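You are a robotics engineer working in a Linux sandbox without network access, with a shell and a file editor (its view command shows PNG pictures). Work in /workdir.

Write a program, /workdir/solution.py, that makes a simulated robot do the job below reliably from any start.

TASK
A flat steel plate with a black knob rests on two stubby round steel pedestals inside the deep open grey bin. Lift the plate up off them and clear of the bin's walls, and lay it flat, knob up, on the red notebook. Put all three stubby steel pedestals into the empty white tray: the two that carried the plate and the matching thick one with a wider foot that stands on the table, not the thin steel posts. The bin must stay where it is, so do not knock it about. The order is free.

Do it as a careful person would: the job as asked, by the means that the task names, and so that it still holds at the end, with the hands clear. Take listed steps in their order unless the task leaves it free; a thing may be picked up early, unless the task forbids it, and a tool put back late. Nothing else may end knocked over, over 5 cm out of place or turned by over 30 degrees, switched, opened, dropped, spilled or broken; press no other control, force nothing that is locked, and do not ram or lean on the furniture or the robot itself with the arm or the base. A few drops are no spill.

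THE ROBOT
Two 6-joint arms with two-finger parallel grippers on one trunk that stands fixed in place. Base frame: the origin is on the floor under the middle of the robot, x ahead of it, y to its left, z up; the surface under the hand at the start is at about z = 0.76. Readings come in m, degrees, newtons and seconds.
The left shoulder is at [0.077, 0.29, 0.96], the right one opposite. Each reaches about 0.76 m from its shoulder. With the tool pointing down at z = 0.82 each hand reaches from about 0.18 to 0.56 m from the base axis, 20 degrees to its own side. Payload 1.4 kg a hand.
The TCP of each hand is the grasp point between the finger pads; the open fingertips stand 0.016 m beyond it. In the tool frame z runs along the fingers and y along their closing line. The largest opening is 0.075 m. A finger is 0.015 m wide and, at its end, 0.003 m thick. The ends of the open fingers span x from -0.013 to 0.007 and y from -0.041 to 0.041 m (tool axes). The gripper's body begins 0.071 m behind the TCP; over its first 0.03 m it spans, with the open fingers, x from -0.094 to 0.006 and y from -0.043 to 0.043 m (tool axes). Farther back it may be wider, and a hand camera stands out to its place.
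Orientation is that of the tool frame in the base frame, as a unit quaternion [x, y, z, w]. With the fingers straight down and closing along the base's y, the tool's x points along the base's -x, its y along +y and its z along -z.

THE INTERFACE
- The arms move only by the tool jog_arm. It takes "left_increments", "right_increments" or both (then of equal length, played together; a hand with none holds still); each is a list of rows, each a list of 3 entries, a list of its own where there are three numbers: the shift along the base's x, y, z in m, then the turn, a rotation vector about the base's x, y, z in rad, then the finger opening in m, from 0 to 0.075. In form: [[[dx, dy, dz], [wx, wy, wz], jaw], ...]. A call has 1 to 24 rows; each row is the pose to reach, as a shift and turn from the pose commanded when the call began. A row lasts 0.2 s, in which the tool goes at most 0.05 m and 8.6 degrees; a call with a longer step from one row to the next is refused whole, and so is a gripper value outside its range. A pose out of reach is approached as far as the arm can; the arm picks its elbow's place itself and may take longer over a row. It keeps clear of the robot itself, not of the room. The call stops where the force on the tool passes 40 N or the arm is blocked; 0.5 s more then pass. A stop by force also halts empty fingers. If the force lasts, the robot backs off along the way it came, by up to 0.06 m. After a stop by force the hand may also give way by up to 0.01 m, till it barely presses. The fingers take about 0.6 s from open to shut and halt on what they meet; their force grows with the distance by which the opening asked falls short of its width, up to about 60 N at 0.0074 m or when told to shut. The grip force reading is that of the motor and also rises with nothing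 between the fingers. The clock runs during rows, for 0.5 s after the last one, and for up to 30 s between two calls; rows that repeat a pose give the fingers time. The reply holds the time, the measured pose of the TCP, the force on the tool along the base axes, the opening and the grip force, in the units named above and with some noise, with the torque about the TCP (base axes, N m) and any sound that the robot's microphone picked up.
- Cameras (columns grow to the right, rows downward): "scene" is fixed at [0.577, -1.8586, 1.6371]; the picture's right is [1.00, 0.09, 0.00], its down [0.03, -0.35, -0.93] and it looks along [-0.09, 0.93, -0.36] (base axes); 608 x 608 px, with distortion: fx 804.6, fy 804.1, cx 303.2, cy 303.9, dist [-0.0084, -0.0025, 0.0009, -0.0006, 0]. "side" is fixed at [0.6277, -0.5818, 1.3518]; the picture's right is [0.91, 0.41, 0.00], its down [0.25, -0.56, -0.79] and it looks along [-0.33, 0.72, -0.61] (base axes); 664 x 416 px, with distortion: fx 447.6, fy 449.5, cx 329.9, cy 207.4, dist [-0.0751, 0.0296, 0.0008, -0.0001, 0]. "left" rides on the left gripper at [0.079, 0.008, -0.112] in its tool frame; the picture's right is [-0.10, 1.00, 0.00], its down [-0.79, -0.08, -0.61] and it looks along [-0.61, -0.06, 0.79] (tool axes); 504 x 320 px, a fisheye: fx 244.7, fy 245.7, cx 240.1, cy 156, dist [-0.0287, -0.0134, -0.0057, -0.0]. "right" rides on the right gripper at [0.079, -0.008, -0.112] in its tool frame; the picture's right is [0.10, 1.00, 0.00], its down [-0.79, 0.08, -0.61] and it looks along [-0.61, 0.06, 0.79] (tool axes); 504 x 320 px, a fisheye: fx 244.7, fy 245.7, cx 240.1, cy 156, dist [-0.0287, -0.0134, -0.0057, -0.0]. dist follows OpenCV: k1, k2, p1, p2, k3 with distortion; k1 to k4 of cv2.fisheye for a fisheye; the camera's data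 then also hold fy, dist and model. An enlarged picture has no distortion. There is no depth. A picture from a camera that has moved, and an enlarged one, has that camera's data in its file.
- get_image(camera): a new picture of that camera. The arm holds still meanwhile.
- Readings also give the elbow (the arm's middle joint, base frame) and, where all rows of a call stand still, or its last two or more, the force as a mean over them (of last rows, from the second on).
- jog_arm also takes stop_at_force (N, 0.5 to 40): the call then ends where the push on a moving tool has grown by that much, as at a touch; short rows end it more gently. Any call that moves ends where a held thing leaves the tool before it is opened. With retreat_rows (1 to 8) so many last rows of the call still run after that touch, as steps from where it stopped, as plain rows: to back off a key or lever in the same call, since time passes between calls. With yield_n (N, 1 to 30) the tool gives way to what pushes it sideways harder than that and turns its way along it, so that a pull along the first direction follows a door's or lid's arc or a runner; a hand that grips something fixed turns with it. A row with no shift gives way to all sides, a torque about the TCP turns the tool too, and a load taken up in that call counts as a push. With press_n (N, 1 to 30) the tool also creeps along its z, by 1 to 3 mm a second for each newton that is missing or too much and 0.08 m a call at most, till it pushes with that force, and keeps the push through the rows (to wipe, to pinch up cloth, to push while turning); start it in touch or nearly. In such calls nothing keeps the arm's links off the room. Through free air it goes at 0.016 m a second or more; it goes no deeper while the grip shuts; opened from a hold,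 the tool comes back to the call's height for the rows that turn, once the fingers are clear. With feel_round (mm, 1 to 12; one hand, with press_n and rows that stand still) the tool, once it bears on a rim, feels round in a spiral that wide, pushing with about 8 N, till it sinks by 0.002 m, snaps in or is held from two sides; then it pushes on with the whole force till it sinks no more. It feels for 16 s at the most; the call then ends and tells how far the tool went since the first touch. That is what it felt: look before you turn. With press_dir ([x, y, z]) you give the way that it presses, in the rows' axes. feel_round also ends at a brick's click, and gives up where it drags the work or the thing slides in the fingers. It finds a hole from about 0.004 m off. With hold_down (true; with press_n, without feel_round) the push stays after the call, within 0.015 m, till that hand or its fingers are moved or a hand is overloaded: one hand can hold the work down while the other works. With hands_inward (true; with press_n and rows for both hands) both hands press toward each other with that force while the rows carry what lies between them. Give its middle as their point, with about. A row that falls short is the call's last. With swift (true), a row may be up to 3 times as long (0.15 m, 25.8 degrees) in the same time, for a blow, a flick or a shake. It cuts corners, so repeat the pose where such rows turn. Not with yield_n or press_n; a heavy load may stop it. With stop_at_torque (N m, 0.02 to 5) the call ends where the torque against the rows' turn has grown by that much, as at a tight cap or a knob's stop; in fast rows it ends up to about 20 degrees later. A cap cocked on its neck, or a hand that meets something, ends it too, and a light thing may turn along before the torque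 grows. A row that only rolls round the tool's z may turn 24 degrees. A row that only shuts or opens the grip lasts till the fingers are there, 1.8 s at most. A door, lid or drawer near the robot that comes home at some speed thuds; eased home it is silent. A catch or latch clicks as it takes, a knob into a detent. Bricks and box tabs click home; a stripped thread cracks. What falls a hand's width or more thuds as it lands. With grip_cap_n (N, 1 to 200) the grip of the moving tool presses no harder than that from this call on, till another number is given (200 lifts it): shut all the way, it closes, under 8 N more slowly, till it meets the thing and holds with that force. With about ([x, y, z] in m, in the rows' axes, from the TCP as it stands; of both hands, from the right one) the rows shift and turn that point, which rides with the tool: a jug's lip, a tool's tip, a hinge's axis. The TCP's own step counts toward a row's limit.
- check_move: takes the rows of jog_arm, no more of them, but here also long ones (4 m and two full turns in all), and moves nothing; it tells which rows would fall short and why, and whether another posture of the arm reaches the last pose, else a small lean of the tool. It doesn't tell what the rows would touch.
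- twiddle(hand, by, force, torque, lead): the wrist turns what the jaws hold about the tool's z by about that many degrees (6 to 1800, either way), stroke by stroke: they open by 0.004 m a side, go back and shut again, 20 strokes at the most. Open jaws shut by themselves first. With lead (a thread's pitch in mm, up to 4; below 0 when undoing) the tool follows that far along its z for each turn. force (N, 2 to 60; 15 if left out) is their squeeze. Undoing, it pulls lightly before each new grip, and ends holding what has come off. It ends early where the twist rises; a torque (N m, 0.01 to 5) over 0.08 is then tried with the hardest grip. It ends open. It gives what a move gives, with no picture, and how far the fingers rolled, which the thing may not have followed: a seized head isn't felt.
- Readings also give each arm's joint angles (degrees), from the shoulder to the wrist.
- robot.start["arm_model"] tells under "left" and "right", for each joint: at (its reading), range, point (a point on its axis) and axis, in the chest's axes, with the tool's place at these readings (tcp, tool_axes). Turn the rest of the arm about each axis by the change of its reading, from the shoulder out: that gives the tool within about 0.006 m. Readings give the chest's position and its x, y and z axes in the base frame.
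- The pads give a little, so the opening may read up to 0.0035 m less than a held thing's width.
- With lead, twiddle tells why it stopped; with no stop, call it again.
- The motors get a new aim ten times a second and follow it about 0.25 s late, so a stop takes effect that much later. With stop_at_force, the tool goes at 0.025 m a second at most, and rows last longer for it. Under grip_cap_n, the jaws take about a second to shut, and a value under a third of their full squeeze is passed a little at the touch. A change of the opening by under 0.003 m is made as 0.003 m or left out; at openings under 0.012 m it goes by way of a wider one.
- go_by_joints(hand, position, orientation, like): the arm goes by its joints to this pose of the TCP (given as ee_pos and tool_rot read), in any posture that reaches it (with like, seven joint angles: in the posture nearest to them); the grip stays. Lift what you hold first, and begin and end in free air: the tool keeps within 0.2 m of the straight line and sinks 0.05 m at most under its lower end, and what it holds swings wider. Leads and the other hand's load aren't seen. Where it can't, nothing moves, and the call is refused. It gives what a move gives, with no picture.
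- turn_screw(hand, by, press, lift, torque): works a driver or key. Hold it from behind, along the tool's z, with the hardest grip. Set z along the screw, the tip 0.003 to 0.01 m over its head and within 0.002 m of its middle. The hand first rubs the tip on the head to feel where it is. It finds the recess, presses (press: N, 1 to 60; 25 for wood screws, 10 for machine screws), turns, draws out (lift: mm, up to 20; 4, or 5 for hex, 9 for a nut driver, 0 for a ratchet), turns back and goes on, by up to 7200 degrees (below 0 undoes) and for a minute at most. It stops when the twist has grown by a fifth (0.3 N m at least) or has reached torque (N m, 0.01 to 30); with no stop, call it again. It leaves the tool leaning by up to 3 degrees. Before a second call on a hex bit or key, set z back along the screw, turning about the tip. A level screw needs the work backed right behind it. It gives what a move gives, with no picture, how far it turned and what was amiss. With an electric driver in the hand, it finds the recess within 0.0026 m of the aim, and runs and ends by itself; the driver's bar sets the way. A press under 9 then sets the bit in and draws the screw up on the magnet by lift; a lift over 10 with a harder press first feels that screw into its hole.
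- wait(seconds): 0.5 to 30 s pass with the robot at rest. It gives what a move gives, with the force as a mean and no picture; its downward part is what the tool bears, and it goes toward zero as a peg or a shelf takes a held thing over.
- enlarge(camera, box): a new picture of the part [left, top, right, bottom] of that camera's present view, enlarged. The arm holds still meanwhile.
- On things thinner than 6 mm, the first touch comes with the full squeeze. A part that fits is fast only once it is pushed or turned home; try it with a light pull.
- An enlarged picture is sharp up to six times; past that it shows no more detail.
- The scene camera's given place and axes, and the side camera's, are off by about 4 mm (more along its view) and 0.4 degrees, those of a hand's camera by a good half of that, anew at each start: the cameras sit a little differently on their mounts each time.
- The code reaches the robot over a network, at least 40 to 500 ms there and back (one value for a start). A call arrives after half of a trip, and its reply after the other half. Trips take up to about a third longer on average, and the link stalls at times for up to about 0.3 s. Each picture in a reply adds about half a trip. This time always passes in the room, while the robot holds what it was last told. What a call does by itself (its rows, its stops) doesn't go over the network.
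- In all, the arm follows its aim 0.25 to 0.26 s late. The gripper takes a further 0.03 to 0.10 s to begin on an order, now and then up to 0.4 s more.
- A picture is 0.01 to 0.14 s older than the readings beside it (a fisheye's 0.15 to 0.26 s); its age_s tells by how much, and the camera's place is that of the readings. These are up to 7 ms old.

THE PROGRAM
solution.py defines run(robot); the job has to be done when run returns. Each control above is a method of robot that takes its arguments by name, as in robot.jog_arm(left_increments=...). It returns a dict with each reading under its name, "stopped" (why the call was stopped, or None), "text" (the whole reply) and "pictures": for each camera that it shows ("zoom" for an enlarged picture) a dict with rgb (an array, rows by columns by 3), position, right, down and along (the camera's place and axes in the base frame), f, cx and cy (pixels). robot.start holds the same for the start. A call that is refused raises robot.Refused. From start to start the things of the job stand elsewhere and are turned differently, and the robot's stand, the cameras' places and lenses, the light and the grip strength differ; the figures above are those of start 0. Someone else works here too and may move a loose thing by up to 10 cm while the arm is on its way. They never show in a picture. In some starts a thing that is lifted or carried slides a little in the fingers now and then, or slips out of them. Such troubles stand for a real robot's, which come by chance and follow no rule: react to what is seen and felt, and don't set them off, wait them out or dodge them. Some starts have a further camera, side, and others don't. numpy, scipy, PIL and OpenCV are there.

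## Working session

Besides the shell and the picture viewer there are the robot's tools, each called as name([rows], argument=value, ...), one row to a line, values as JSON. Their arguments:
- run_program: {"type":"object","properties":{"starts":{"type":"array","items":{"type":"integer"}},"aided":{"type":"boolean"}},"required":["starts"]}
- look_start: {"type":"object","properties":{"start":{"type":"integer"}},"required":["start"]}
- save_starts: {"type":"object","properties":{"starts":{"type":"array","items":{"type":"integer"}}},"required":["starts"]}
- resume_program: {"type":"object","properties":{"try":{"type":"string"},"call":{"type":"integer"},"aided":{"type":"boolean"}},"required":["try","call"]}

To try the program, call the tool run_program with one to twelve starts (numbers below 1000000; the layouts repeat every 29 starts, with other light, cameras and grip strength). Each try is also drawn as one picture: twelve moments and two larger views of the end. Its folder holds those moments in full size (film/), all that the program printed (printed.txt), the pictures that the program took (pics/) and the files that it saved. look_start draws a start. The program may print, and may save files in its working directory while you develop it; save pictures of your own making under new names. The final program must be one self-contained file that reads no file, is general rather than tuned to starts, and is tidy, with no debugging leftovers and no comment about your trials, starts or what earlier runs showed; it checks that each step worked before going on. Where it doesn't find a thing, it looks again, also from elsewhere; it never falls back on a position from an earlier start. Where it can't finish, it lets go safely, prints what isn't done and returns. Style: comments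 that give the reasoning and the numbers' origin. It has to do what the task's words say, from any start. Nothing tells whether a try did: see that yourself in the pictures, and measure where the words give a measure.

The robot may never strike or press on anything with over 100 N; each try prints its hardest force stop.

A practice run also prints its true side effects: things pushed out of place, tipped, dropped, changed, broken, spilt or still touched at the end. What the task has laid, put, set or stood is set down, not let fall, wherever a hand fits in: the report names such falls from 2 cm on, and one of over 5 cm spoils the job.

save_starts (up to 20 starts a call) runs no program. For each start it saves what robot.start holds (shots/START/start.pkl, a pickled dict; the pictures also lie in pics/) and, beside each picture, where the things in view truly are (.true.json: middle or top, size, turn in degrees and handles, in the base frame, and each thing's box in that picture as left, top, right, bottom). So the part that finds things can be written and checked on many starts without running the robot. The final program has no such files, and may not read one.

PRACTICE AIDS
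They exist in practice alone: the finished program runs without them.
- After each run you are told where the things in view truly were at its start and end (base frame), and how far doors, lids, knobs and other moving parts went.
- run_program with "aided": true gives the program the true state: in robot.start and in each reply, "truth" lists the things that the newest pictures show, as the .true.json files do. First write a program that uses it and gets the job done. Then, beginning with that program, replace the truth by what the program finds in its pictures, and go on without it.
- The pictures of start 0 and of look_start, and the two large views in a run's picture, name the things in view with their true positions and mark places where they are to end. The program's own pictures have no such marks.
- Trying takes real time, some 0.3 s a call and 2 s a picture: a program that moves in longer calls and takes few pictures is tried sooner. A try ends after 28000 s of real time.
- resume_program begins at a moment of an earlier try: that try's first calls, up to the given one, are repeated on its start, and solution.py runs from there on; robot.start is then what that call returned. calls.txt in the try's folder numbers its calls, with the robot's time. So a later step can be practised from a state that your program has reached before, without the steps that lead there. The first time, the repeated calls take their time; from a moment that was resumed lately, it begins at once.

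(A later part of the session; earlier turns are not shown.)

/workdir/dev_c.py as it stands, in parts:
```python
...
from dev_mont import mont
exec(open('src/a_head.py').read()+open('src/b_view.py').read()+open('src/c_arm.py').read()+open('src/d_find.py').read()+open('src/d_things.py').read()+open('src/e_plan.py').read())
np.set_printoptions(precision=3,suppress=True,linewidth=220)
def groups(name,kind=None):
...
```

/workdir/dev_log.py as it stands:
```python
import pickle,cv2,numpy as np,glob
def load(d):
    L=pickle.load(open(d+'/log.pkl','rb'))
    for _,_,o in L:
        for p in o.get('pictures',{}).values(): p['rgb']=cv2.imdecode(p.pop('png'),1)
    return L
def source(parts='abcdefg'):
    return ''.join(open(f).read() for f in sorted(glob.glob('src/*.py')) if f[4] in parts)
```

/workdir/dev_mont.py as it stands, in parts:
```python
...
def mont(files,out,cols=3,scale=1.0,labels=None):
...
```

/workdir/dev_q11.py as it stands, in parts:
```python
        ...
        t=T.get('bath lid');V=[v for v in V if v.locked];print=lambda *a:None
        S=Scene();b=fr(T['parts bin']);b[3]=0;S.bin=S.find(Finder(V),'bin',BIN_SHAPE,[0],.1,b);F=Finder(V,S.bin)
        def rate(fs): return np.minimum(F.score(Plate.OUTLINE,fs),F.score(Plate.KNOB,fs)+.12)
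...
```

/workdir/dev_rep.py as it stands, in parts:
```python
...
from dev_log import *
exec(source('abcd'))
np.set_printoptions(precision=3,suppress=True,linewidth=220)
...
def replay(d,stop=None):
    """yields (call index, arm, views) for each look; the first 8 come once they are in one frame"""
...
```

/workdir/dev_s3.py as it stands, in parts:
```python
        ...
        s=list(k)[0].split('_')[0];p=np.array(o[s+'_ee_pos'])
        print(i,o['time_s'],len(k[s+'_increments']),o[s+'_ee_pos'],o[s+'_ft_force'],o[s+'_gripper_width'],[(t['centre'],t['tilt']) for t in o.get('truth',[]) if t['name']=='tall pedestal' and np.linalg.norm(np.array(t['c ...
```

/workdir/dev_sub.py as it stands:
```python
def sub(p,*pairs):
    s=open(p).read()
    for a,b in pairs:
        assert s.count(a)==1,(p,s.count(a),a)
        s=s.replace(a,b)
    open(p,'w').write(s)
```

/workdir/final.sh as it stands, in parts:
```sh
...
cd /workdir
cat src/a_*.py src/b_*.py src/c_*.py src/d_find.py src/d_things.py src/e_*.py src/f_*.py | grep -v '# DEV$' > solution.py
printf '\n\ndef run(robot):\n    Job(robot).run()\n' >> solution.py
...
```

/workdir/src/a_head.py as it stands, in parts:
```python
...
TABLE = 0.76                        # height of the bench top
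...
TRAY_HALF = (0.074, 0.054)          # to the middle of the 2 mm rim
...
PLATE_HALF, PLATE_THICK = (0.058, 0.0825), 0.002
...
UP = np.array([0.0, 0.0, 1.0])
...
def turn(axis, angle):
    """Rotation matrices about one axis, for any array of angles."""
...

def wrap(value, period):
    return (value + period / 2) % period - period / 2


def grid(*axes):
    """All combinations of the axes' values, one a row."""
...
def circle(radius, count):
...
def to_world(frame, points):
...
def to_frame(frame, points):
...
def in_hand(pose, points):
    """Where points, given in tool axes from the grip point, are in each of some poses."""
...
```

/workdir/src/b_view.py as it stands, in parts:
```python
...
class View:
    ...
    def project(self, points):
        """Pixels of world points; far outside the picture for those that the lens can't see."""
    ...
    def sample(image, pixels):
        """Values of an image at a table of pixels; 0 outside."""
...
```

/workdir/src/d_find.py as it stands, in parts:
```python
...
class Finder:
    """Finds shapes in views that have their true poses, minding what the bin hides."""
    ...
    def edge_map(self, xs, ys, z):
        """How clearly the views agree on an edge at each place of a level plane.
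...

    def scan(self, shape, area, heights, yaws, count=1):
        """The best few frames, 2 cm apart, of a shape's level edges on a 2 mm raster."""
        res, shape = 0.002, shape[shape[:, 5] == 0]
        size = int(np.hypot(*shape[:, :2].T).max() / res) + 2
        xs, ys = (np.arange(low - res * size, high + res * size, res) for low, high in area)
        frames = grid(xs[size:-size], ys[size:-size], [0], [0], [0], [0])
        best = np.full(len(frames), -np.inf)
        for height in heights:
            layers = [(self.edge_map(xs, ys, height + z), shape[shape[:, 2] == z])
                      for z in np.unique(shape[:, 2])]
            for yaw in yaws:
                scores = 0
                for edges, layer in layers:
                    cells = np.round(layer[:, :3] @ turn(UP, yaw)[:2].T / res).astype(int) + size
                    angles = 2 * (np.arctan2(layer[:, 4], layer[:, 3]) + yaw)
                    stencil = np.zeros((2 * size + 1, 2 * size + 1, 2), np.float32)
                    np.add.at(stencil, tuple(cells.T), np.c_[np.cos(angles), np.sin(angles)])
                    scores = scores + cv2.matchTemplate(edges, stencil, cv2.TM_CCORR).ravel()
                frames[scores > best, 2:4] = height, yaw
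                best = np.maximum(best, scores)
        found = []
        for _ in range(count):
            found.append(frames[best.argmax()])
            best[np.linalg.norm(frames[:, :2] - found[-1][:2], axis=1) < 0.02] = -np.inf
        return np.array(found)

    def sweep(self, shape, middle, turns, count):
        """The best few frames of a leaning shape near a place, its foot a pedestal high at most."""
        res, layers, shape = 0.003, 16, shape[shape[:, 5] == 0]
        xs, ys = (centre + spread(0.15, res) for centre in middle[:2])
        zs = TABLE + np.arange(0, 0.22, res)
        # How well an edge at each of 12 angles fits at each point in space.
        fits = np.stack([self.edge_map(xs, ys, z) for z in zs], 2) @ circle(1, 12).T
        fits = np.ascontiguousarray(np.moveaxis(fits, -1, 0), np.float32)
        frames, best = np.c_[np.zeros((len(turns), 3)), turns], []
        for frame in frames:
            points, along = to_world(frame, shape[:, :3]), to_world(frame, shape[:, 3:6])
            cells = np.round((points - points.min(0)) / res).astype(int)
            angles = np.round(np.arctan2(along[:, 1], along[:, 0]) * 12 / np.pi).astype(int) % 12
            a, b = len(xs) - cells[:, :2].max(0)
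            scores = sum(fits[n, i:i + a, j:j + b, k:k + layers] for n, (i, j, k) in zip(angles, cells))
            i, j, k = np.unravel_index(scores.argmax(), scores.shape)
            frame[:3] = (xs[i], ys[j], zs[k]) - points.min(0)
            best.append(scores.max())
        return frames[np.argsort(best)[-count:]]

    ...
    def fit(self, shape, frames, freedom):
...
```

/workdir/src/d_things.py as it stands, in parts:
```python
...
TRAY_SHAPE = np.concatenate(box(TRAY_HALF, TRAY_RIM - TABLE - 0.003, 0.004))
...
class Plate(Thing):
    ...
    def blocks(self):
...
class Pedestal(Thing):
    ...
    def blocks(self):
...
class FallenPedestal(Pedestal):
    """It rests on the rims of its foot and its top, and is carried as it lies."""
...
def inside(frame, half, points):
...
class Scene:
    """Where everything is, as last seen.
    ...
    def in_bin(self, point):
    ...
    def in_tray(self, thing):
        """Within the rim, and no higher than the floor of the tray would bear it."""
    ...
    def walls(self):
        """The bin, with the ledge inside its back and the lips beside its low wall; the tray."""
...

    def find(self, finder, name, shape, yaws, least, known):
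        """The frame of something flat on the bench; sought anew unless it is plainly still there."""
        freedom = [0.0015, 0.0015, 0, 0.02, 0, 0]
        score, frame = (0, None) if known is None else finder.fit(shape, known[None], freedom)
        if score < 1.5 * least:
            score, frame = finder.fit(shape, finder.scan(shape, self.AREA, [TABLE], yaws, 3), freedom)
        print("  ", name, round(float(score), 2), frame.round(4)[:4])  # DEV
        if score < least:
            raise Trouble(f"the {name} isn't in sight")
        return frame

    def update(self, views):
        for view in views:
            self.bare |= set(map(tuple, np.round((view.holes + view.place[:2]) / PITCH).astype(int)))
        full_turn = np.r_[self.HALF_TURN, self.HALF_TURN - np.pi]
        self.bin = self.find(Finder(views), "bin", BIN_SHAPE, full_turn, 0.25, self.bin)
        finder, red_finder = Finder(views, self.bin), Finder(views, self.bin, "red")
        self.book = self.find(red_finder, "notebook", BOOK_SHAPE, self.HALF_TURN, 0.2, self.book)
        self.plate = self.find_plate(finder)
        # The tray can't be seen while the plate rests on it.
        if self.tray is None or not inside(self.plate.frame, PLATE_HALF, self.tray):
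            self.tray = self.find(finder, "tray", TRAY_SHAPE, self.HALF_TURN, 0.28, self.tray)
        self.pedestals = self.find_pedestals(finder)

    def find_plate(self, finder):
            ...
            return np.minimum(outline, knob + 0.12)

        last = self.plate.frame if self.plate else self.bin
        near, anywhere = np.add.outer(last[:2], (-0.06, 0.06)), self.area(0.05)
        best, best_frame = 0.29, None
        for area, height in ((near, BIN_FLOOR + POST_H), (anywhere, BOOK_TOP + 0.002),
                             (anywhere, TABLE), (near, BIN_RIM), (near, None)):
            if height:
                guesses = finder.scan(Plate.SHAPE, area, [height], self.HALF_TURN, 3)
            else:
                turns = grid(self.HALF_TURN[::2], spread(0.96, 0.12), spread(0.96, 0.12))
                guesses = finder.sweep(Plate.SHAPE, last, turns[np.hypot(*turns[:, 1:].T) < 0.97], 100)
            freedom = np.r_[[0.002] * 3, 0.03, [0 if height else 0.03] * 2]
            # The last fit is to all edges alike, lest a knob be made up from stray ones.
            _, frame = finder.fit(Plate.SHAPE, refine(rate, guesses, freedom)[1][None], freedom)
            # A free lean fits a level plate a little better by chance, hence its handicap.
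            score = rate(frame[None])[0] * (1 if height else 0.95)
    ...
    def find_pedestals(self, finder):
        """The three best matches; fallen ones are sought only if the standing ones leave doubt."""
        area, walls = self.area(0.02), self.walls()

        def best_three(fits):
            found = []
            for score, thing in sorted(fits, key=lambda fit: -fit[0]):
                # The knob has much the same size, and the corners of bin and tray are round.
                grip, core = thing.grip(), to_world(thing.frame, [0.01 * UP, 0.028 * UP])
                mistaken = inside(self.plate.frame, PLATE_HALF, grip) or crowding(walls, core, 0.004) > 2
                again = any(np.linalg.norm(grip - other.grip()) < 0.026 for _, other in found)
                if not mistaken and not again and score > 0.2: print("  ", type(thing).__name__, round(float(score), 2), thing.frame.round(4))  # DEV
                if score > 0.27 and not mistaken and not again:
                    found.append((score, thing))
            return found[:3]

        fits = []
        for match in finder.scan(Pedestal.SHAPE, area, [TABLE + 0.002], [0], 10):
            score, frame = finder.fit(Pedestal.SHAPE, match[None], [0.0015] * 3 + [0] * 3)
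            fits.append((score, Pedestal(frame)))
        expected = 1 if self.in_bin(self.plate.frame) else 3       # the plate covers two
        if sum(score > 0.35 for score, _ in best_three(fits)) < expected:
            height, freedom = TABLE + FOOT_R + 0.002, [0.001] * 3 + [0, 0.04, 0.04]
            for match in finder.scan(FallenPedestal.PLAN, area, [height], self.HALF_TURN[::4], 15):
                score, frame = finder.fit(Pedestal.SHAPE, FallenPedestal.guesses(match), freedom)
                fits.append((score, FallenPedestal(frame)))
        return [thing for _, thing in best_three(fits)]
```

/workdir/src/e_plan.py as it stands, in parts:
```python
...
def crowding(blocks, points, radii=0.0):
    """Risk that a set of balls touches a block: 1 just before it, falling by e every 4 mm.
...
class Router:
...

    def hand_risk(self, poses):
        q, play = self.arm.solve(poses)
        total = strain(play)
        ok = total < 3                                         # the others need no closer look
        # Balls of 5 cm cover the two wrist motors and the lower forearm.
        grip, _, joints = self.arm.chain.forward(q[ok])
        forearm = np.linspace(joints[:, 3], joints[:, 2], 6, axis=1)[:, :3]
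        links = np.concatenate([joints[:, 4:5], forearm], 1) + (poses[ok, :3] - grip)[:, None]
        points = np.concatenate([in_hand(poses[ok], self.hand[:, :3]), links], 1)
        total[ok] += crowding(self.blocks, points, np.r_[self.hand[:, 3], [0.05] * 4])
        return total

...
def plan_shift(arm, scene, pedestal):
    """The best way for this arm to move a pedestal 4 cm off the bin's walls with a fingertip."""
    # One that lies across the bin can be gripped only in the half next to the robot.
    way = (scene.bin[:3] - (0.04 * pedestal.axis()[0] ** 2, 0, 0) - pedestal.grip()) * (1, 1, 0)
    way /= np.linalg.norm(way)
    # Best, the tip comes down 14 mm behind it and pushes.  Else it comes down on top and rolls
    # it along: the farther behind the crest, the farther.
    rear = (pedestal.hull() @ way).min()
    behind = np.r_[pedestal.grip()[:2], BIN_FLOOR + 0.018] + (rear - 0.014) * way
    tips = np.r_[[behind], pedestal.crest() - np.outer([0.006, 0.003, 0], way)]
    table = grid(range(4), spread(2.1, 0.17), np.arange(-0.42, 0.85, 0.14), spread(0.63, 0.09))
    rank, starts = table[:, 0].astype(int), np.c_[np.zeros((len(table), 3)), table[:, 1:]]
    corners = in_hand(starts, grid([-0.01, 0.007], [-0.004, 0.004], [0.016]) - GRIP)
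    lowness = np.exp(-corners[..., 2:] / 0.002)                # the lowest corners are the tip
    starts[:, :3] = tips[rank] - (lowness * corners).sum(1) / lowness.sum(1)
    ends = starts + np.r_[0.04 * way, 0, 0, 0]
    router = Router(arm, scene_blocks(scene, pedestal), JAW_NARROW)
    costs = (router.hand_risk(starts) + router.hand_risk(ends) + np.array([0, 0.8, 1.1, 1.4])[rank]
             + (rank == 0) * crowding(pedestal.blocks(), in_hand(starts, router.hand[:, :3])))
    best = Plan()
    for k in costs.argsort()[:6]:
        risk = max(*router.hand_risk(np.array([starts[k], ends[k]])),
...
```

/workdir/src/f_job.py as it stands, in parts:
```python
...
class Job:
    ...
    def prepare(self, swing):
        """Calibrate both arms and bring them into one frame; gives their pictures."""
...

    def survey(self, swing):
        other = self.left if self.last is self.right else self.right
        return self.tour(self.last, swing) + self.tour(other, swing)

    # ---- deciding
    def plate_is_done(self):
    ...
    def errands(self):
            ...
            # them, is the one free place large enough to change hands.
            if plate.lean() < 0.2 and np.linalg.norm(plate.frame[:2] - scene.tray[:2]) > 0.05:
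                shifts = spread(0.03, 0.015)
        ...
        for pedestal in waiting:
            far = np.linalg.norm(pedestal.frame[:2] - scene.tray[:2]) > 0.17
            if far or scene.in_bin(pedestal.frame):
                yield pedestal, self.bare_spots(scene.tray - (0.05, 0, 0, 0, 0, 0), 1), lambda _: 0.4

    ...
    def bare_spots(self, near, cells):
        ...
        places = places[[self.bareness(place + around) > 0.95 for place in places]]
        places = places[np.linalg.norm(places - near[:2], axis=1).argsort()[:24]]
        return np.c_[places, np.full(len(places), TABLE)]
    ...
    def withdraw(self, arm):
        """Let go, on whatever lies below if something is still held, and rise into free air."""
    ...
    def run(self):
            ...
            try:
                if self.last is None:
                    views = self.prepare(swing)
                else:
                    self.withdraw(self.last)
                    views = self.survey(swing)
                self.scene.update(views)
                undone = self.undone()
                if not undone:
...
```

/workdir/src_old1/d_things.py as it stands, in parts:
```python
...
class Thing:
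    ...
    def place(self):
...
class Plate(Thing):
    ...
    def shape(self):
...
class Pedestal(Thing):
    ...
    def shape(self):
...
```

```bash
cd /workdir && export OMP_NUM_THREADS=1 OPENBLAS_NUM_THREADS=1 && python3 - <<'E'
from dev_sub import sub
sub('src/e_plan.py',
('''    def hand_risk(self, poses):
        q, play''','''    def hand_risk(self, poses):
        if len(poses) > 500:                                   # in portions, to save memory
            return np.concatenate([self.hand_risk(half) for half in np.array_split(poses, 2)])
        q, play'''))
sub('src/d_find.py',
('''    def scan(self, shape, area, heights, yaws, count=1):
        """The best few frames, 2 cm apart, of a shape's level edges on a 2 mm raster."""
''','''    def scan(self, shape, area, height, yaws, count, others=()):
        """The best few frames, 2 cm apart, of a shape's level edges on a 2 mm raster.

        They keep 9 cm from the middles of other large things, whose edges might pass for it.
        """
'''),
('''        for height in heights:
            layers = [(self.edge_map(xs, ys, height + z), shape[shape[:, 2] == z])
                      for z in np.unique(shape[:, 2])]
            for yaw in yaws:
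                scores = 0
                for edges, layer in layers:
                    cells = np.round(layer[:, :3] @ turn(UP, yaw)[:2].T / res).astype(int) + size
                    angles = 2 * (np.arctan2(layer[:, 4], layer[:, 3]) + yaw)
                    stencil = np.zeros((2 * size + 1, 2 * size + 1, 2), np.float32)
                    np.add.at(stencil, tuple(cells.T), np.c_[np.cos(angles), np.sin(angles)])
                    scores = scores + cv2.matchTemplate(edges, stencil, cv2.TM_CCORR).ravel()
                frames[scores > best, 2:4] = height, yaw
                best = np.maximum(best, scores)
        found = []
        for _ in range(count):
            found.append(frames[best.argmax()])
            best[np.linalg.norm(frames[:, :2] - found[-1][:2], axis=1) < 0.02] = -np.inf
''','''        layers = [(self.edge_map(xs, ys, height + z), shape[shape[:, 2] == z])
                  for z in np.unique(shape[:, 2])]
        for yaw in yaws:
            scores = 0
            for edges, layer in layers:
                cells = np.round(layer[:, :3] @ turn(UP, yaw)[:2].T / res).astype(int) + size
                angles = 2 * (np.arctan2(layer[:, 4], layer[:, 3]) + yaw)
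                stencil = np.zeros((2 * size + 1, 2 * size + 1, 2), np.float32)
                np.add.at(stencil, tuple(cells.T), np.c_[np.cos(angles), np.sin(angles)])
                scores = scores + cv2.matchTemplate(edges, stencil, cv2.TM_CCORR).ravel()
            frames[scores > best, 3] = yaw
            best = np.maximum(best, scores)
        for other in others:
            best[apart(frames, other) < 0.09] = -np.inf
        found = []
        for _ in range(count):
            found.append(frames[best.argmax()])
            best[apart(frames, found[-1]) < 0.02] = -np.inf
'''),
('''grid(xs[size:-size], ys[size:-size], [0], [0], [0], [0])''','''grid(xs[size:-size], ys[size:-size], [height], [0], [0], [0])'''),
('''        fits = np.stack([self.edge_map(xs, ys, z) for z in zs], 2) @ circle(1, 12).T
        fits = np.ascontiguousarray(np.moveaxis(fits, -1, 0), np.float32)
''','''        edges = np.stack([self.edge_map(xs, ys, z) for z in zs], 2)
        fits = np.tensordot(circle(1, 12).astype(np.float32), edges, (1, 3))
'''))
sub('src/a_head.py',
('''def wrap(value, period):''','''def apart(a, b):
    """The level distance between points or frames."""
    return np.linalg.norm(a[..., :2] - b[..., :2], axis=-1)


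def wrap(value, period):'''))
sub('src/d_things.py',
('''    def find(self, finder, name, shape, yaws, least, known):
        """The frame of something flat on the bench; sought anew unless it is plainly still there."""
''','''    def find(self, finder, name, shape, yaws, least, known, others=()):
        """The frame of something flat on the bench; sought anew unless it is plainly still there."""
'''),
('''            score, frame = finder.fit(shape, finder.scan(shape, self.AREA, [TABLE], yaws, 3), freedom)
''','''            anew = finder.fit(shape, finder.scan(shape, self.AREA, TABLE, yaws, 3, others), freedom)
            # Had it been moved, half of its sides at most would still fit at the old place.
            if anew[0] > 1.5 * score:
                score, frame = anew
'''),
('''        # The tray can't be seen while the plate rests on it.
        if self.tray is None or not inside(self.plate.frame, PLATE_HALF, self.tray):
            self.tray = self.find(finder, "tray", TRAY_SHAPE, self.HALF_TURN, 0.28, self.tray)
''','''        # The plate has much the same size as the tray, and hides it while the two overlap.
        if self.tray is None or apart(self.plate.frame, self.tray) > PLATE_HALF[0] + TRAY_HALF[1]:
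            self.tray = self.find(finder, "tray", TRAY_SHAPE, self.HALF_TURN, 0.28, self.tray,
                                  (self.plate.frame, self.book))
'''),
("finder.scan(Plate.SHAPE, area, [height], self.HALF_TURN, 3)","finder.scan(Plate.SHAPE, area, height, self.HALF_TURN, 3)"),
("finder.scan(Pedestal.SHAPE, area, [TABLE + 0.002], [0], 10)","finder.scan(Pedestal.SHAPE, area, TABLE + 0.002, [0], 10)"),
("finder.scan(FallenPedestal.PLAN, area, [height], self.HALF_TURN[::4], 15)","finder.scan(FallenPedestal.PLAN, area, height, self.HALF_TURN[::4], 15)"))
sub('src/f_job.py',
('''np.linalg.norm(plate.frame[:2] - scene.tray[:2]) > 0.05''','''apart(plate.frame, scene.tray) > 0.05'''),
('''            far = np.linalg.norm(pedestal.frame[:2] - scene.tray[:2]) > 0.17
            if far or scene.in_bin(pedestal.frame):
''','''            if apart(pedestal.frame, scene.tray) > 0.17 or scene.in_bin(pedestal.frame):
'''),
('''places[np.linalg.norm(places - near[:2], axis=1).argsort()[:24]]''','''places[apart(places, near).argsort()[:24]]'''),
('''    def survey(self, swing):
        other = self.left if self.last is self.right else self.right
''','''    def survey(self, swing):
        """Pictures of everything; the hand that is at work is first taken out of the way."""
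        self.withdraw(self.last)
        other = self.left if self.last is self.right else self.right
'''),
('''                if self.last is None:
                    views = self.prepare(swing)
                else:
                    self.withdraw(self.last)
                    views = self.survey(swing)
                self.scene.update(views)
''','''                self.scene.update(self.prepare(swing) if self.last is None else self.survey(swing))
'''))
E
grep -n "\.scan(" src/[a-f]*.py src/z_dev_drop*.py | cut -c1-140; python3 dev_m2.py runs/025_start133
```

```text
src/d_things.py:184:            anew = finder.fit(shape, finder.scan(shape, self.AREA, TABLE, yaws, 3, others), freedom)
src/d_things.py:221:                guesses = finder.scan(Plate.SHAPE, area, height, self.HALF_TURN, 3)
src/d_things.py:256:        for match in finder.scan(Pedestal.SHAPE, area, TABLE + 0.002, [0], 10):
src/d_things.py:262:            for match in finder.scan(FallenPedestal.PLAN, area, height, self.HALF_TURN[::4], 15):
base 107
prepare held 59 peak 108 MB rss 232 3.3s
update held 59 peak 109 MB rss 233 12.0s
update held 59 peak 85 MB rss 233 6.8s
choose plate held 59 peak 69 MB rss 233 12.6s
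sweep held 59 peak 100 MB rss 233 4.6s
fallen held 59 peak 86 MB rss 233 12.2s
choose ped held 59 peak 70 MB rss 233 17.3s
shift held 60 peak 308 MB rss 432 4.4s
```

```bash
cd /workdir && export OMP_NUM_THREADS=1 OPENBLAS_NUM_THREADS=1 && python3 - <<'E'
from dev_sub import sub
sub('src/e_plan.py',
('''    costs = (router.hand_risk(starts) + router.hand_risk(ends) + np.array([0, 0.8, 1.1, 1.4])[rank]
             + (rank == 0) * crowding(pedestal.blocks(), in_hand(starts, router.hand[:, :3])))
''','''    costs = router.hand_risk(starts) + router.hand_risk(ends) + np.array([0, 0.8, 1.1, 1.4])[rank]
    costs[rank == 0] += crowding(pedestal.blocks(), in_hand(starts[rank == 0], router.hand[:, :3]))
'''))
E
cat > dev_q12.py <<'E'
"""Scene.update over the surveys of an unaided log"""
from dev_rep import *
import dev_rep;print=dev_rep.print=lambda *a:None
S=Scene();G=[];n=0
for i,a,vs in replay(sys.argv[1]):
    if vs[0].jaw<.07: G=[];continue
    G.append(vs)
    if len(G)==8:
        try:
            S.update([v for g in G for v in g if len(g[0].holes)])
            builtins.print(n,'tray',S.tray[:2],'plate',S.plate.frame[:3],[int(S.in_tray(p)) for p in S.pedestals],flush=True)
        except Trouble as e: builtins.print(n,e)
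        G=[];n+=1
        if n==int(sys.argv[2]): break
E
python3 dev_q12.py runs/025_start124 8 > /tmp/a & python3 dev_m2.py runs/025_start133 | tail -1; L=($(ls cache/01[0134]*.pkl)); timeout 420 python3 dev_g6.py ${L[@]:0:7} > /tmp/b & wait %1; timeout 380 python3 dev_g6.py ${L[@]:7:8} > /tmp/c; wait; cat /tmp/a; cut -c1-250 /tmp/b /tmp/c
```

```text
shift held 60 peak 124 MB rss 248 3.4s
Still running in the background as job /tmp/bash_jobs.1000/d33b5d15cb9a (pid 9626).Traceback (most recent call last):
  File "/workdir/dev_q12.py", line 10, in <module>
    S.update([v for g in G for v in g if len(g[0].holes)])
    ~~~~~~~~^^^^^^^^^^^^^^^^^^^^^^^^^^^^^^^^^^^^^^^^^^^^^^
  File "<string>", line 984, in update
  File "<string>", line 1020, in find_pedestals
  File "<string>", line 941, in walls
NameError: name 'wall_blocks' is not defined
```

```bash
cd /workdir && export OMP_NUM_THREADS=1 OPENBLAS_NUM_THREADS=1 && sed -i "s/exec(source('abcd'))/exec(source('abcde'))/" dev_rep.py && python3 dev_q12.py runs/025_start124 8; cut -c1-250 /tmp/b /tmp/c
```

```text
0 tray [0.549 0.012] plate [ 0.537 -0.192  0.802] [0]
1 tray [0.549 0.012] plate [0.537 0.032 0.778] [0, 0, 0]
2 tray [0.549 0.013] plate [0.559 0.3   0.773] [0, 0, 0]
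3 tray [0.55  0.013] plate [0.558 0.3   0.773] [1, 0, 0]
4 tray [0.549 0.014] plate [0.559 0.3   0.773] [0, 1, 1]
5 tray [0.549 0.013] plate [0.559 0.3   0.772] [1, 1, 1]
6 tray [0.548 0.016] plate [0.559 0.3   0.773] [0, 1, 1]
7 tray [0.548 0.015] plate [0.559 0.301 0.773] [0, 0, 0]
010_start0 0:4 1/1 e1 46.46 | 2:1 3/3 e0 42.42 | 4:1 3/3 e1 42.42 | 6:1 3/3 e1 44.44 | 8:1 3/3 e1 45.45 | 10:1 3/3 e1 40.40
010_start3 0:3 1/1 e0 41.41 | 2:3 3/3 e1 39.39 | 4:3 3/3 e1 40.40 | 6:3 3/3 e1 44.44 | 8:2 3/3 e1 37.37 | 9:2 3/3 e1 41.41 | 11:3 3/3 e1 40.40
011_start10 0:2 1/2 e2 45.45 | 2:2 3/3 e1 44.44 | 4:2 3/3 e1 49.49 | 6:3 3/3 e1 46.46 | 8:3 3/3 e1 37.37
011_start4 0:4 1/1 e1 45.45 | 2:5 3/3 e1 44.44 | 4:5 3/3 e1 42.42 | 6:5 3/3 e1 45.45 | 8:5 3/3 e1 46.46 | 10:5 3/3 e0 45.45 | 12:5 3/3 e1 38.38
011_start5 0:5 1/1 e1 46.46 | 2:5 3/3 e1 46.46 | 4:5 3/3 e1 46.46 | 6:6 3/3 e1 47.47 | 8:5 3/3 e1 41.41 | 10:5 3/3 e1 39.39
011_start7 0:4 1/1 e1 47.47 | 2:4 3/3 e1 48.48 | 4:4 3/3 e1 47.47 | 6:4 3/3 e1 47.47 | 8:4 3/3 e1 43.43 | 10:4 3/3 e1 37.37 | 11:4 3/3 e1 41.38 | 13:4 3/3 e1 45.36 | 15:4 3/3 e2 36.36 | 16:4 3/3 e1 38.38 | 17:5 3/3 e2 40.40 | 18:5 3/3 e1 38.38 | 19:5
011_start9 0:2 2/1 e218 46.31 | 2:2 3/3 e1 44.44 | 4:2 3/3 e1 44.44 | 6:2 3/3 e1 44.44 | 8:2 3/3 e4 45.45 | 10:2 3/3 e1 41.41
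013_start11 0:2 1/1 e1 50.50 | 2:2 1/1 e0 45.45 | 6:2 3/3 e1 44.44 | 8:2 3/3 e1 44.44 | 10:2 3/3 e1 45.45 | 12:2 3/3 e1 46.46 | 14:2 3/3 e1 37.37
```

```bash
cd /workdir && export OMP_NUM_THREADS=1 OPENBLAS_NUM_THREADS=1 && cat > dev_q13.py <<'E'
exec(open('dev_c.py').read())
print=lambda *a:None
gi,V,T=next(groups('cache/011_start9.pkl','survey'));V=[v for v in V if v.locked];S=Scene();S.update(V)
p=S.pedestals[1];builtins.print(type(p).__name__,p.frame,S.bin);ims=[]
for v in V:
    px=v.project(to_world(p.frame,[[0,0,.02]]))[0]
    if v.sample(v.clear,px[None,None])[0,0]>.5:
        im=v.rgb[...,::-1].copy();r=40 if v.fisheye else 100
        ims.append(cv2.resize(cv2.getRectSubPix(im,(2*r,2*r),tuple(map(float,px))),(200,200)))
mont(ims,'v/q.png',6)
E
python3 dev_q13.py; python3 - <<'E'
import glob,collections
C=[]
for f in sorted(glob.glob('/workdir/runs/02[45]_*/notes.txt')):
    blk=[]
    for l in open(f):
        w=l.split()
        if w and w[0].endswith('Pedestal') and w[1][0]=='0': blk.append((float(w[1]),w[0][0],l.split('[')[1][:16]))
        elif blk:
            b=sorted(set(blk),reverse=True);C.append((f[18:26],b));blk=[]
import numpy as np
three=[b[2][0] for f,b in C if len(b)>=3 and b[1][0]>.3];four=sorted([(b[3],f) for f,b in C if len(b)>3],reverse=True)
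print(len(C),'third best',np.percentile(three,[0,2,5,25,50]).round(2),sorted(three)[:8]);print(four[:8])
E
```

```text
Pedestal [ 0.532 -0.146  0.756  0.     0.     0.   ] [ 0.449 -0.199  0.76  -0.001  0.     0.   ]
176 third best [0.22 0.31 0.32 0.37 0.41] [0.22, 0.27, 0.28, 0.31, 0.31, 0.32, 0.32, 0.32]
[((0.4, 'P', ' 0.4729 -0.2608 '), 'start128'), ((0.4, 'P', ' 0.4728 -0.2604 '), 'start128'), ((0.4, 'P', ' 0.4728 -0.2602 '), 'start128'), ((0.39, 'P', ' 0.4727 -0.2603 '), 'start128'), ((0.38, 'P', ' 0.472  -0.2734 '), 'start124'), ((0.36, 'P', ' 0.4726 -0.26   '), 'start128'), ((0.35, 'P', ' 0.6215 -0.1138 '), 'start124'), ((0.34, 'P', ' 0.6223 -0.1145 '), 'start124')]
```

View /workdir/v/q.png

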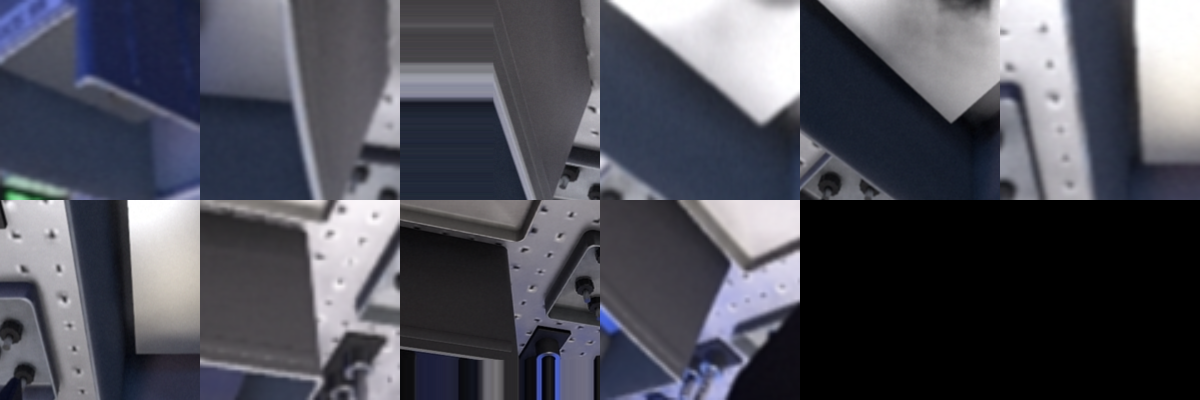

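```bash
cd /workdir && export OMP_NUM_THREADS=1 OPENBLAS_NUM_THREADS=1 && cat > dev_q14.py <<'E'
"""pedestal candidates of the surveys of logs: score, weight, gap to the walls, true or not"""
from dev_rep import *
import dev_rep
rows=[]
for d in sys.argv[2:]:
    log=[];print=dev_rep.print=lambda *a:log.append(a)
    S=Scene();G=[];off=None;TR=[]
    for i,a,vs in replay(d):
        if vs[0].jaw<.07: G=[];continue
        G.append(vs)
        if len(G)<8: continue
        V=[v for g in G for v in g if len(g[0].holes)];T=[t for g in G for t in g[0].truth];G=[];log.clear()
        try: S.update(V)
        except Trouble: continue
        B=[t for t in T if t['name']=='parts bin']
        if B and off is None: off=S.bin[:2]-B[0]['centre'][:2]
        P=[np.array(t['centre'][:2])+off for t in T if t['name']=='tall pedestal' and 'centre' in t and off is not None]
        F=Finder(V,S.bin);seen=set()
        for l in log:
            if len(l)>3 and 'Pedestal' in str(l[1]) and tuple(l[3]) not in seen:
                seen.add(tuple(l[3]));f=l[3];s=F.score(Pedestal.SHAPE,f[None])[0];F.DOUBT=1e3;w=1e3*F.score(Pedestal.SHAPE,f[None])[0]/s-.15;F.DOUBT=.15
                core=to_world(f,[.01*UP,.028*UP]);gap=-4*np.log(max(crowding([b],core) for b in S.walls()))
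                true=-1 if not P else int(min(np.linalg.norm(p-core.mean(0)[:2]) for p in P)<.01)
                rows.append((d[5:],i,l[1][0],true,s,w,gap,*to_frame(S.bin,f)[:2]))
    pickle.dump(rows,open(sys.argv[1],'wb'))
E
(timeout 560 python3 dev_q14.py /tmp/r1.pkl runs/025_start128 runs/020_start7 runs/020_start11 runs/019_start4 & timeout 560 python3 dev_q14.py /tmp/r2.pkl runs/020_start19 runs/021_start7 runs/021_start13 runs/019_start7; wait); cat > dev_q15.py <<'E'
import pickle,glob,numpy as np
R=[r for f in glob.glob('/tmp/r[0-9].pkl') for r in pickle.load(open(f,'rb'))]
print(len(R),sorted({r[0] for r in R}))
fmt=lambda r:'%s %d %s t%d s%.2f w%.2f gap%.0f (%.0f %.0f)'%(*r[:7],1e3*r[7],1e3*r[8])
T=[r for r in R if r[3]==1];print('true, least weight');[print(' ',fmt(r)) for r in sorted(T,key=lambda r:r[5])[:6]]
print('true, least gap');[print(' ',fmt(r)) for r in sorted(T,key=lambda r:r[6])[:5]]
print('true, least score');[print(' ',fmt(r)) for r in sorted(T,key=lambda r:r[4])[:5]]
print('false');[print(' ',fmt(r)) for r in sorted([r for r in R if r[3]==0 or r[3]<0 and r[5]<1.5],key=lambda r:-r[4])[:14]]
E
python3 dev_q15.py
```

```text
265 ['020_start19', '020_start7', '021_start7', '025_start128']
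true, least weight
  021_start7 511 F t1 s0.38 w2.13 gap18 (-27 -89)
  021_start7 268 P t1 s0.50 w2.40 gap29 (-41 44)
  021_start7 454 F t1 s0.34 w2.67 gap18 (-27 -90)
  020_start19 310 P t1 s0.48 w2.91 gap22 (48 -5)
  021_start7 213 P t1 s0.51 w3.00 gap30 (-41 13)
  020_start19 151 P t1 s0.46 w3.05 gap70 (0 2)
true, least gap
  021_start7 1201 F t1 s0.33 w5.75 gap13 (80 212)
  021_start7 454 F t1 s0.34 w2.67 gap18 (-27 -90)
  021_start7 511 F t1 s0.38 w2.13 gap18 (-27 -89)
  020_start7 1339 F t1 s0.30 w5.66 gap19 (35 193)
  021_start7 1070 F t1 s0.32 w4.99 gap20 (-51 190)
true, least score
  021_start7 969 F t1 s0.27 w3.43 gap27 (32 65)
  021_start7 1026 F t1 s0.29 w3.94 gap28 (30 65)
  020_start7 1339 F t1 s0.30 w5.66 gap19 (35 193)
  020_start7 1066 F t1 s0.31 w6.20 gap33 (14 42)
  021_start7 615 F t1 s0.31 w4.80 gap26 (33 66)
false
  025_start128 146 P t-1 s0.40 w1.29 gap7 (-64 -72)
  025_start128 282 P t-1 s0.40 w1.34 gap7 (-64 -72)
  025_start128 91 P t-1 s0.39 w1.35 gap7 (-64 -72)
  025_start128 210 P t-1 s0.38 w1.37 gap7 (-64 -72)
  025_start128 343 P t-1 s0.36 w1.38 gap7 (-64 -72)
  021_start7 802 F t0 s0.32 w0.80 gap230 (-153 463)
  020_start7 678 P t0 s0.29 w0.88 gap10 (-25 -128)
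  020_start19 590 P t0 s0.27 w0.50 gap135 (-200 -170)
  020_start19 590 P t0 s0.26 w0.52 gap130 (-199 -158)
  020_start19 660 F t0 s0.26 w2.37 gap7 (-73 87)
  020_start7 490 F t0 s0.25 w1.45 gap32 (108 136)
  020_start7 441 F t0 s0.25 w2.94 gap4 (107 93)
  020_start7 917 P t0 s0.25 w0.49 gap143 (-187 -208)
  021_start7 213 P t0 s0.24 w0.48 gap151 (-190 -216)
```

```bash
cd /workdir; ls; wc -l src/*.py; cat /tmp/bash_jobs.1000/d33b5d15cb9a/stdout | tail -40; grep -n "crowding" src/*.py
```

```text
build.sh
cache
dev_b1.py
dev_c.py
dev_cache.py
dev_cam.py
dev_cmd.py
dev_f1.py
dev_f2.py
dev_g1.py
dev_g10.py
dev_g11.py
dev_g12.py
dev_g13.py
dev_g14.py
dev_g15.py
dev_g16.py
dev_g2.py
dev_g3.py
dev_g4.py
dev_g5.py
dev_g6.py
dev_g7.py
dev_g8.py
dev_g9.py
dev_h1.py
dev_head.py
dev_k1.py
dev_kin.py
dev_lay.py
dev_log.py
dev_m1.py
dev_m2.py
dev_mont.py
dev_n.sh
dev_p1.py
dev_p10.py
dev_p11.py
dev_p2.py
dev_p3.py
dev_p4.py
dev_p5.py
dev_p6.py
dev_p7.py
dev_p8.py
dev_p9.py
dev_pl.py
dev_q1.py
dev_q10.py
dev_q11.py
dev_q12.py
dev_q13.py
dev_q14.py
dev_q15.py
dev_q2.py
dev_q3.py
dev_q4.py
dev_q5.py
dev_q6.py
dev_q7.py
dev_q8.py
dev_q9.py
dev_r1.py
dev_r2.py
dev_r3.py
dev_rep.py
dev_s1.py
dev_s2.py
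dev_s3.py
dev_sub.py
dev_t1.py
dev_t10.py
dev_t2.py
dev_t3.py
dev_t4.py
dev_t5.py
dev_t6.py
dev_t7.py
dev_t8.py
dev_t9.py
dev_tr.py
dev_truth.py
dev_v1.py
dev_v2.py
dev_z1.py
dev_z2.py
final.sh
good_022.py
lean
pics
runs
shots
solution.py
src
src_old1
src_old2
src_old3
src_old4
start0
v
  129 src/a_head.py
  132 src/b_view.py
  347 src/c_arm.py
  171 src/d_find.py
  265 src/d_things.py
  239 src/e_plan.py
  308 src/f_job.py
   27 src/z_dev_drop.py
   42 src/z_dev_drop2.py
   42 src/z_dev_drop3.py
   19 src/z_dev_log.py
   15 src/z_dev_run.py
   26 src/z_dev_survey.py
 1762 total
shift held 60 peak 124 MB rss 248 3.4s
010_start0 0:4 1/1 e1 46.46 | 2:1 3/3 e0 42.42 | 4:1 3/3 e1 42.42 | 6:1 3/3 e1 44.44 | 8:1 3/3 e1 45.45 | 10:1 3/3 e1 40.40
010_start3 0:3 1/1 e0 41.41 | 2:3 3/3 e1 39.39 | 4:3 3/3 e1 40.40 | 6:3 3/3 e1 44.44 | 8:2 3/3 e1 37.37 | 9:2 3/3 e1 41.41 | 11:3 3/3 e1 40.40
011_start10 0:2 1/2 e2 45.45 | 2:2 3/3 e1 44.44 | 4:2 3/3 e1 49.49 | 6:3 3/3 e1 46.46 | 8:3 3/3 e1 37.37
011_start4 0:4 1/1 e1 45.45 | 2:5 3/3 e1 44.44 | 4:5 3/3 e1 42.42 | 6:5 3/3 e1 45.45 | 8:5 3/3 e1 46.46 | 10:5 3/3 e0 45.45 | 12:5 3/3 e1 38.38
011_start5 0:5 1/1 e1 46.46 | 2:5 3/3 e1 46.46 | 4:5 3/3 e1 46.46 | 6:6 3/3 e1 47.47 | 8:5 3/3 e1 41.41 | 10:5 3/3 e1 39.39
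011_start7 0:4 1/1 e1 47.47 | 2:4 3/3 e1 48.48 | 4:4 3/3 e1 47.47 | 6:4 3/3 e1 47.47 | 8:4 3/3 e1 43.43 | 10:4 3/3 e1 37.37 | 11:4 3/3 e1 41.38 | 13:4 3/3 e1 45.36 | 15:4 3/3 e2 36.36 | 16:4 3/3 e1 38.38 | 17:5 3/3 e2 40.40 | 18:5 3/3 e1 38.38 | 19:5
011_start9 0:2 2/1 e218 46.31 | 2:2 3/3 e1 44.44 | 4:2 3/3 e1 44.44 | 6:2 3/3 e1 44.44 | 8:2 3/3 e4 45.45 | 10:2 3/3 e1 41.41
013_start11 0:2 1/1 e1 50.50 | 2:2 1/1 e0 45.45 | 6:2 3/3 e1 44.44 | 8:2 3/3 e1 44.44 | 10:2 3/3 e1 45.45 | 12:2 3/3 e1 46.46 | 14:2 3/3 e1 37.37
013_start13 0:3 1/1 e1 51.51 | 2:4 3/3 e2 44.44 | 4:3 3/3 e1 45.45 | 6:2 3/3 e1 45.45 | 8:3 3/3 e1 46.46 | 10:3 3/3 e1 42.42 | 12:3 3/3 e1 46.46 | 14:3 3/3 e1 35.35
013_start14 0:3 1/2 e1 47.47 | 2:3 3/3 e1 43.43 | 4:4 3/3 e2 48.48 | 6:3 3/3 e1 43.43 | 8:5 3/3 e1 47.47 | 10:3 3/3 e2 43.43 | 12:3 3/3 e1 45.45 | 14:3 3/3 e1 41.41
src/d_things.py:248:                mistaken = inside(self.plate.frame, PLATE_HALF, grip) or crowding(walls, core, 0.004) > 2
src/e_plan.py:31:def crowding(blocks, points, radii=0.0):
src/e_plan.py:75:        total[ok] += crowding(self.blocks, points, np.r_[self.hand[:, 3], [0.05] * 4])
src/e_plan.py:83:        return crowding(higher_than(support, self.blocks), in_hand(poses, self.load))
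src/e_plan.py:144:    the scale of `crowding`: 0.1 is a mere preference, 1 is poor, and 3 out of the question.
src/e_plan.py:186:    load_costs = np.array([crowding(higher_than(spot[2], rest), grip + hulls)
src/e_plan.py:232:    costs[rank == 0] += crowding(pedestal.blocks(), in_hand(starts[rank == 0], router.hand[:, :3]))
```

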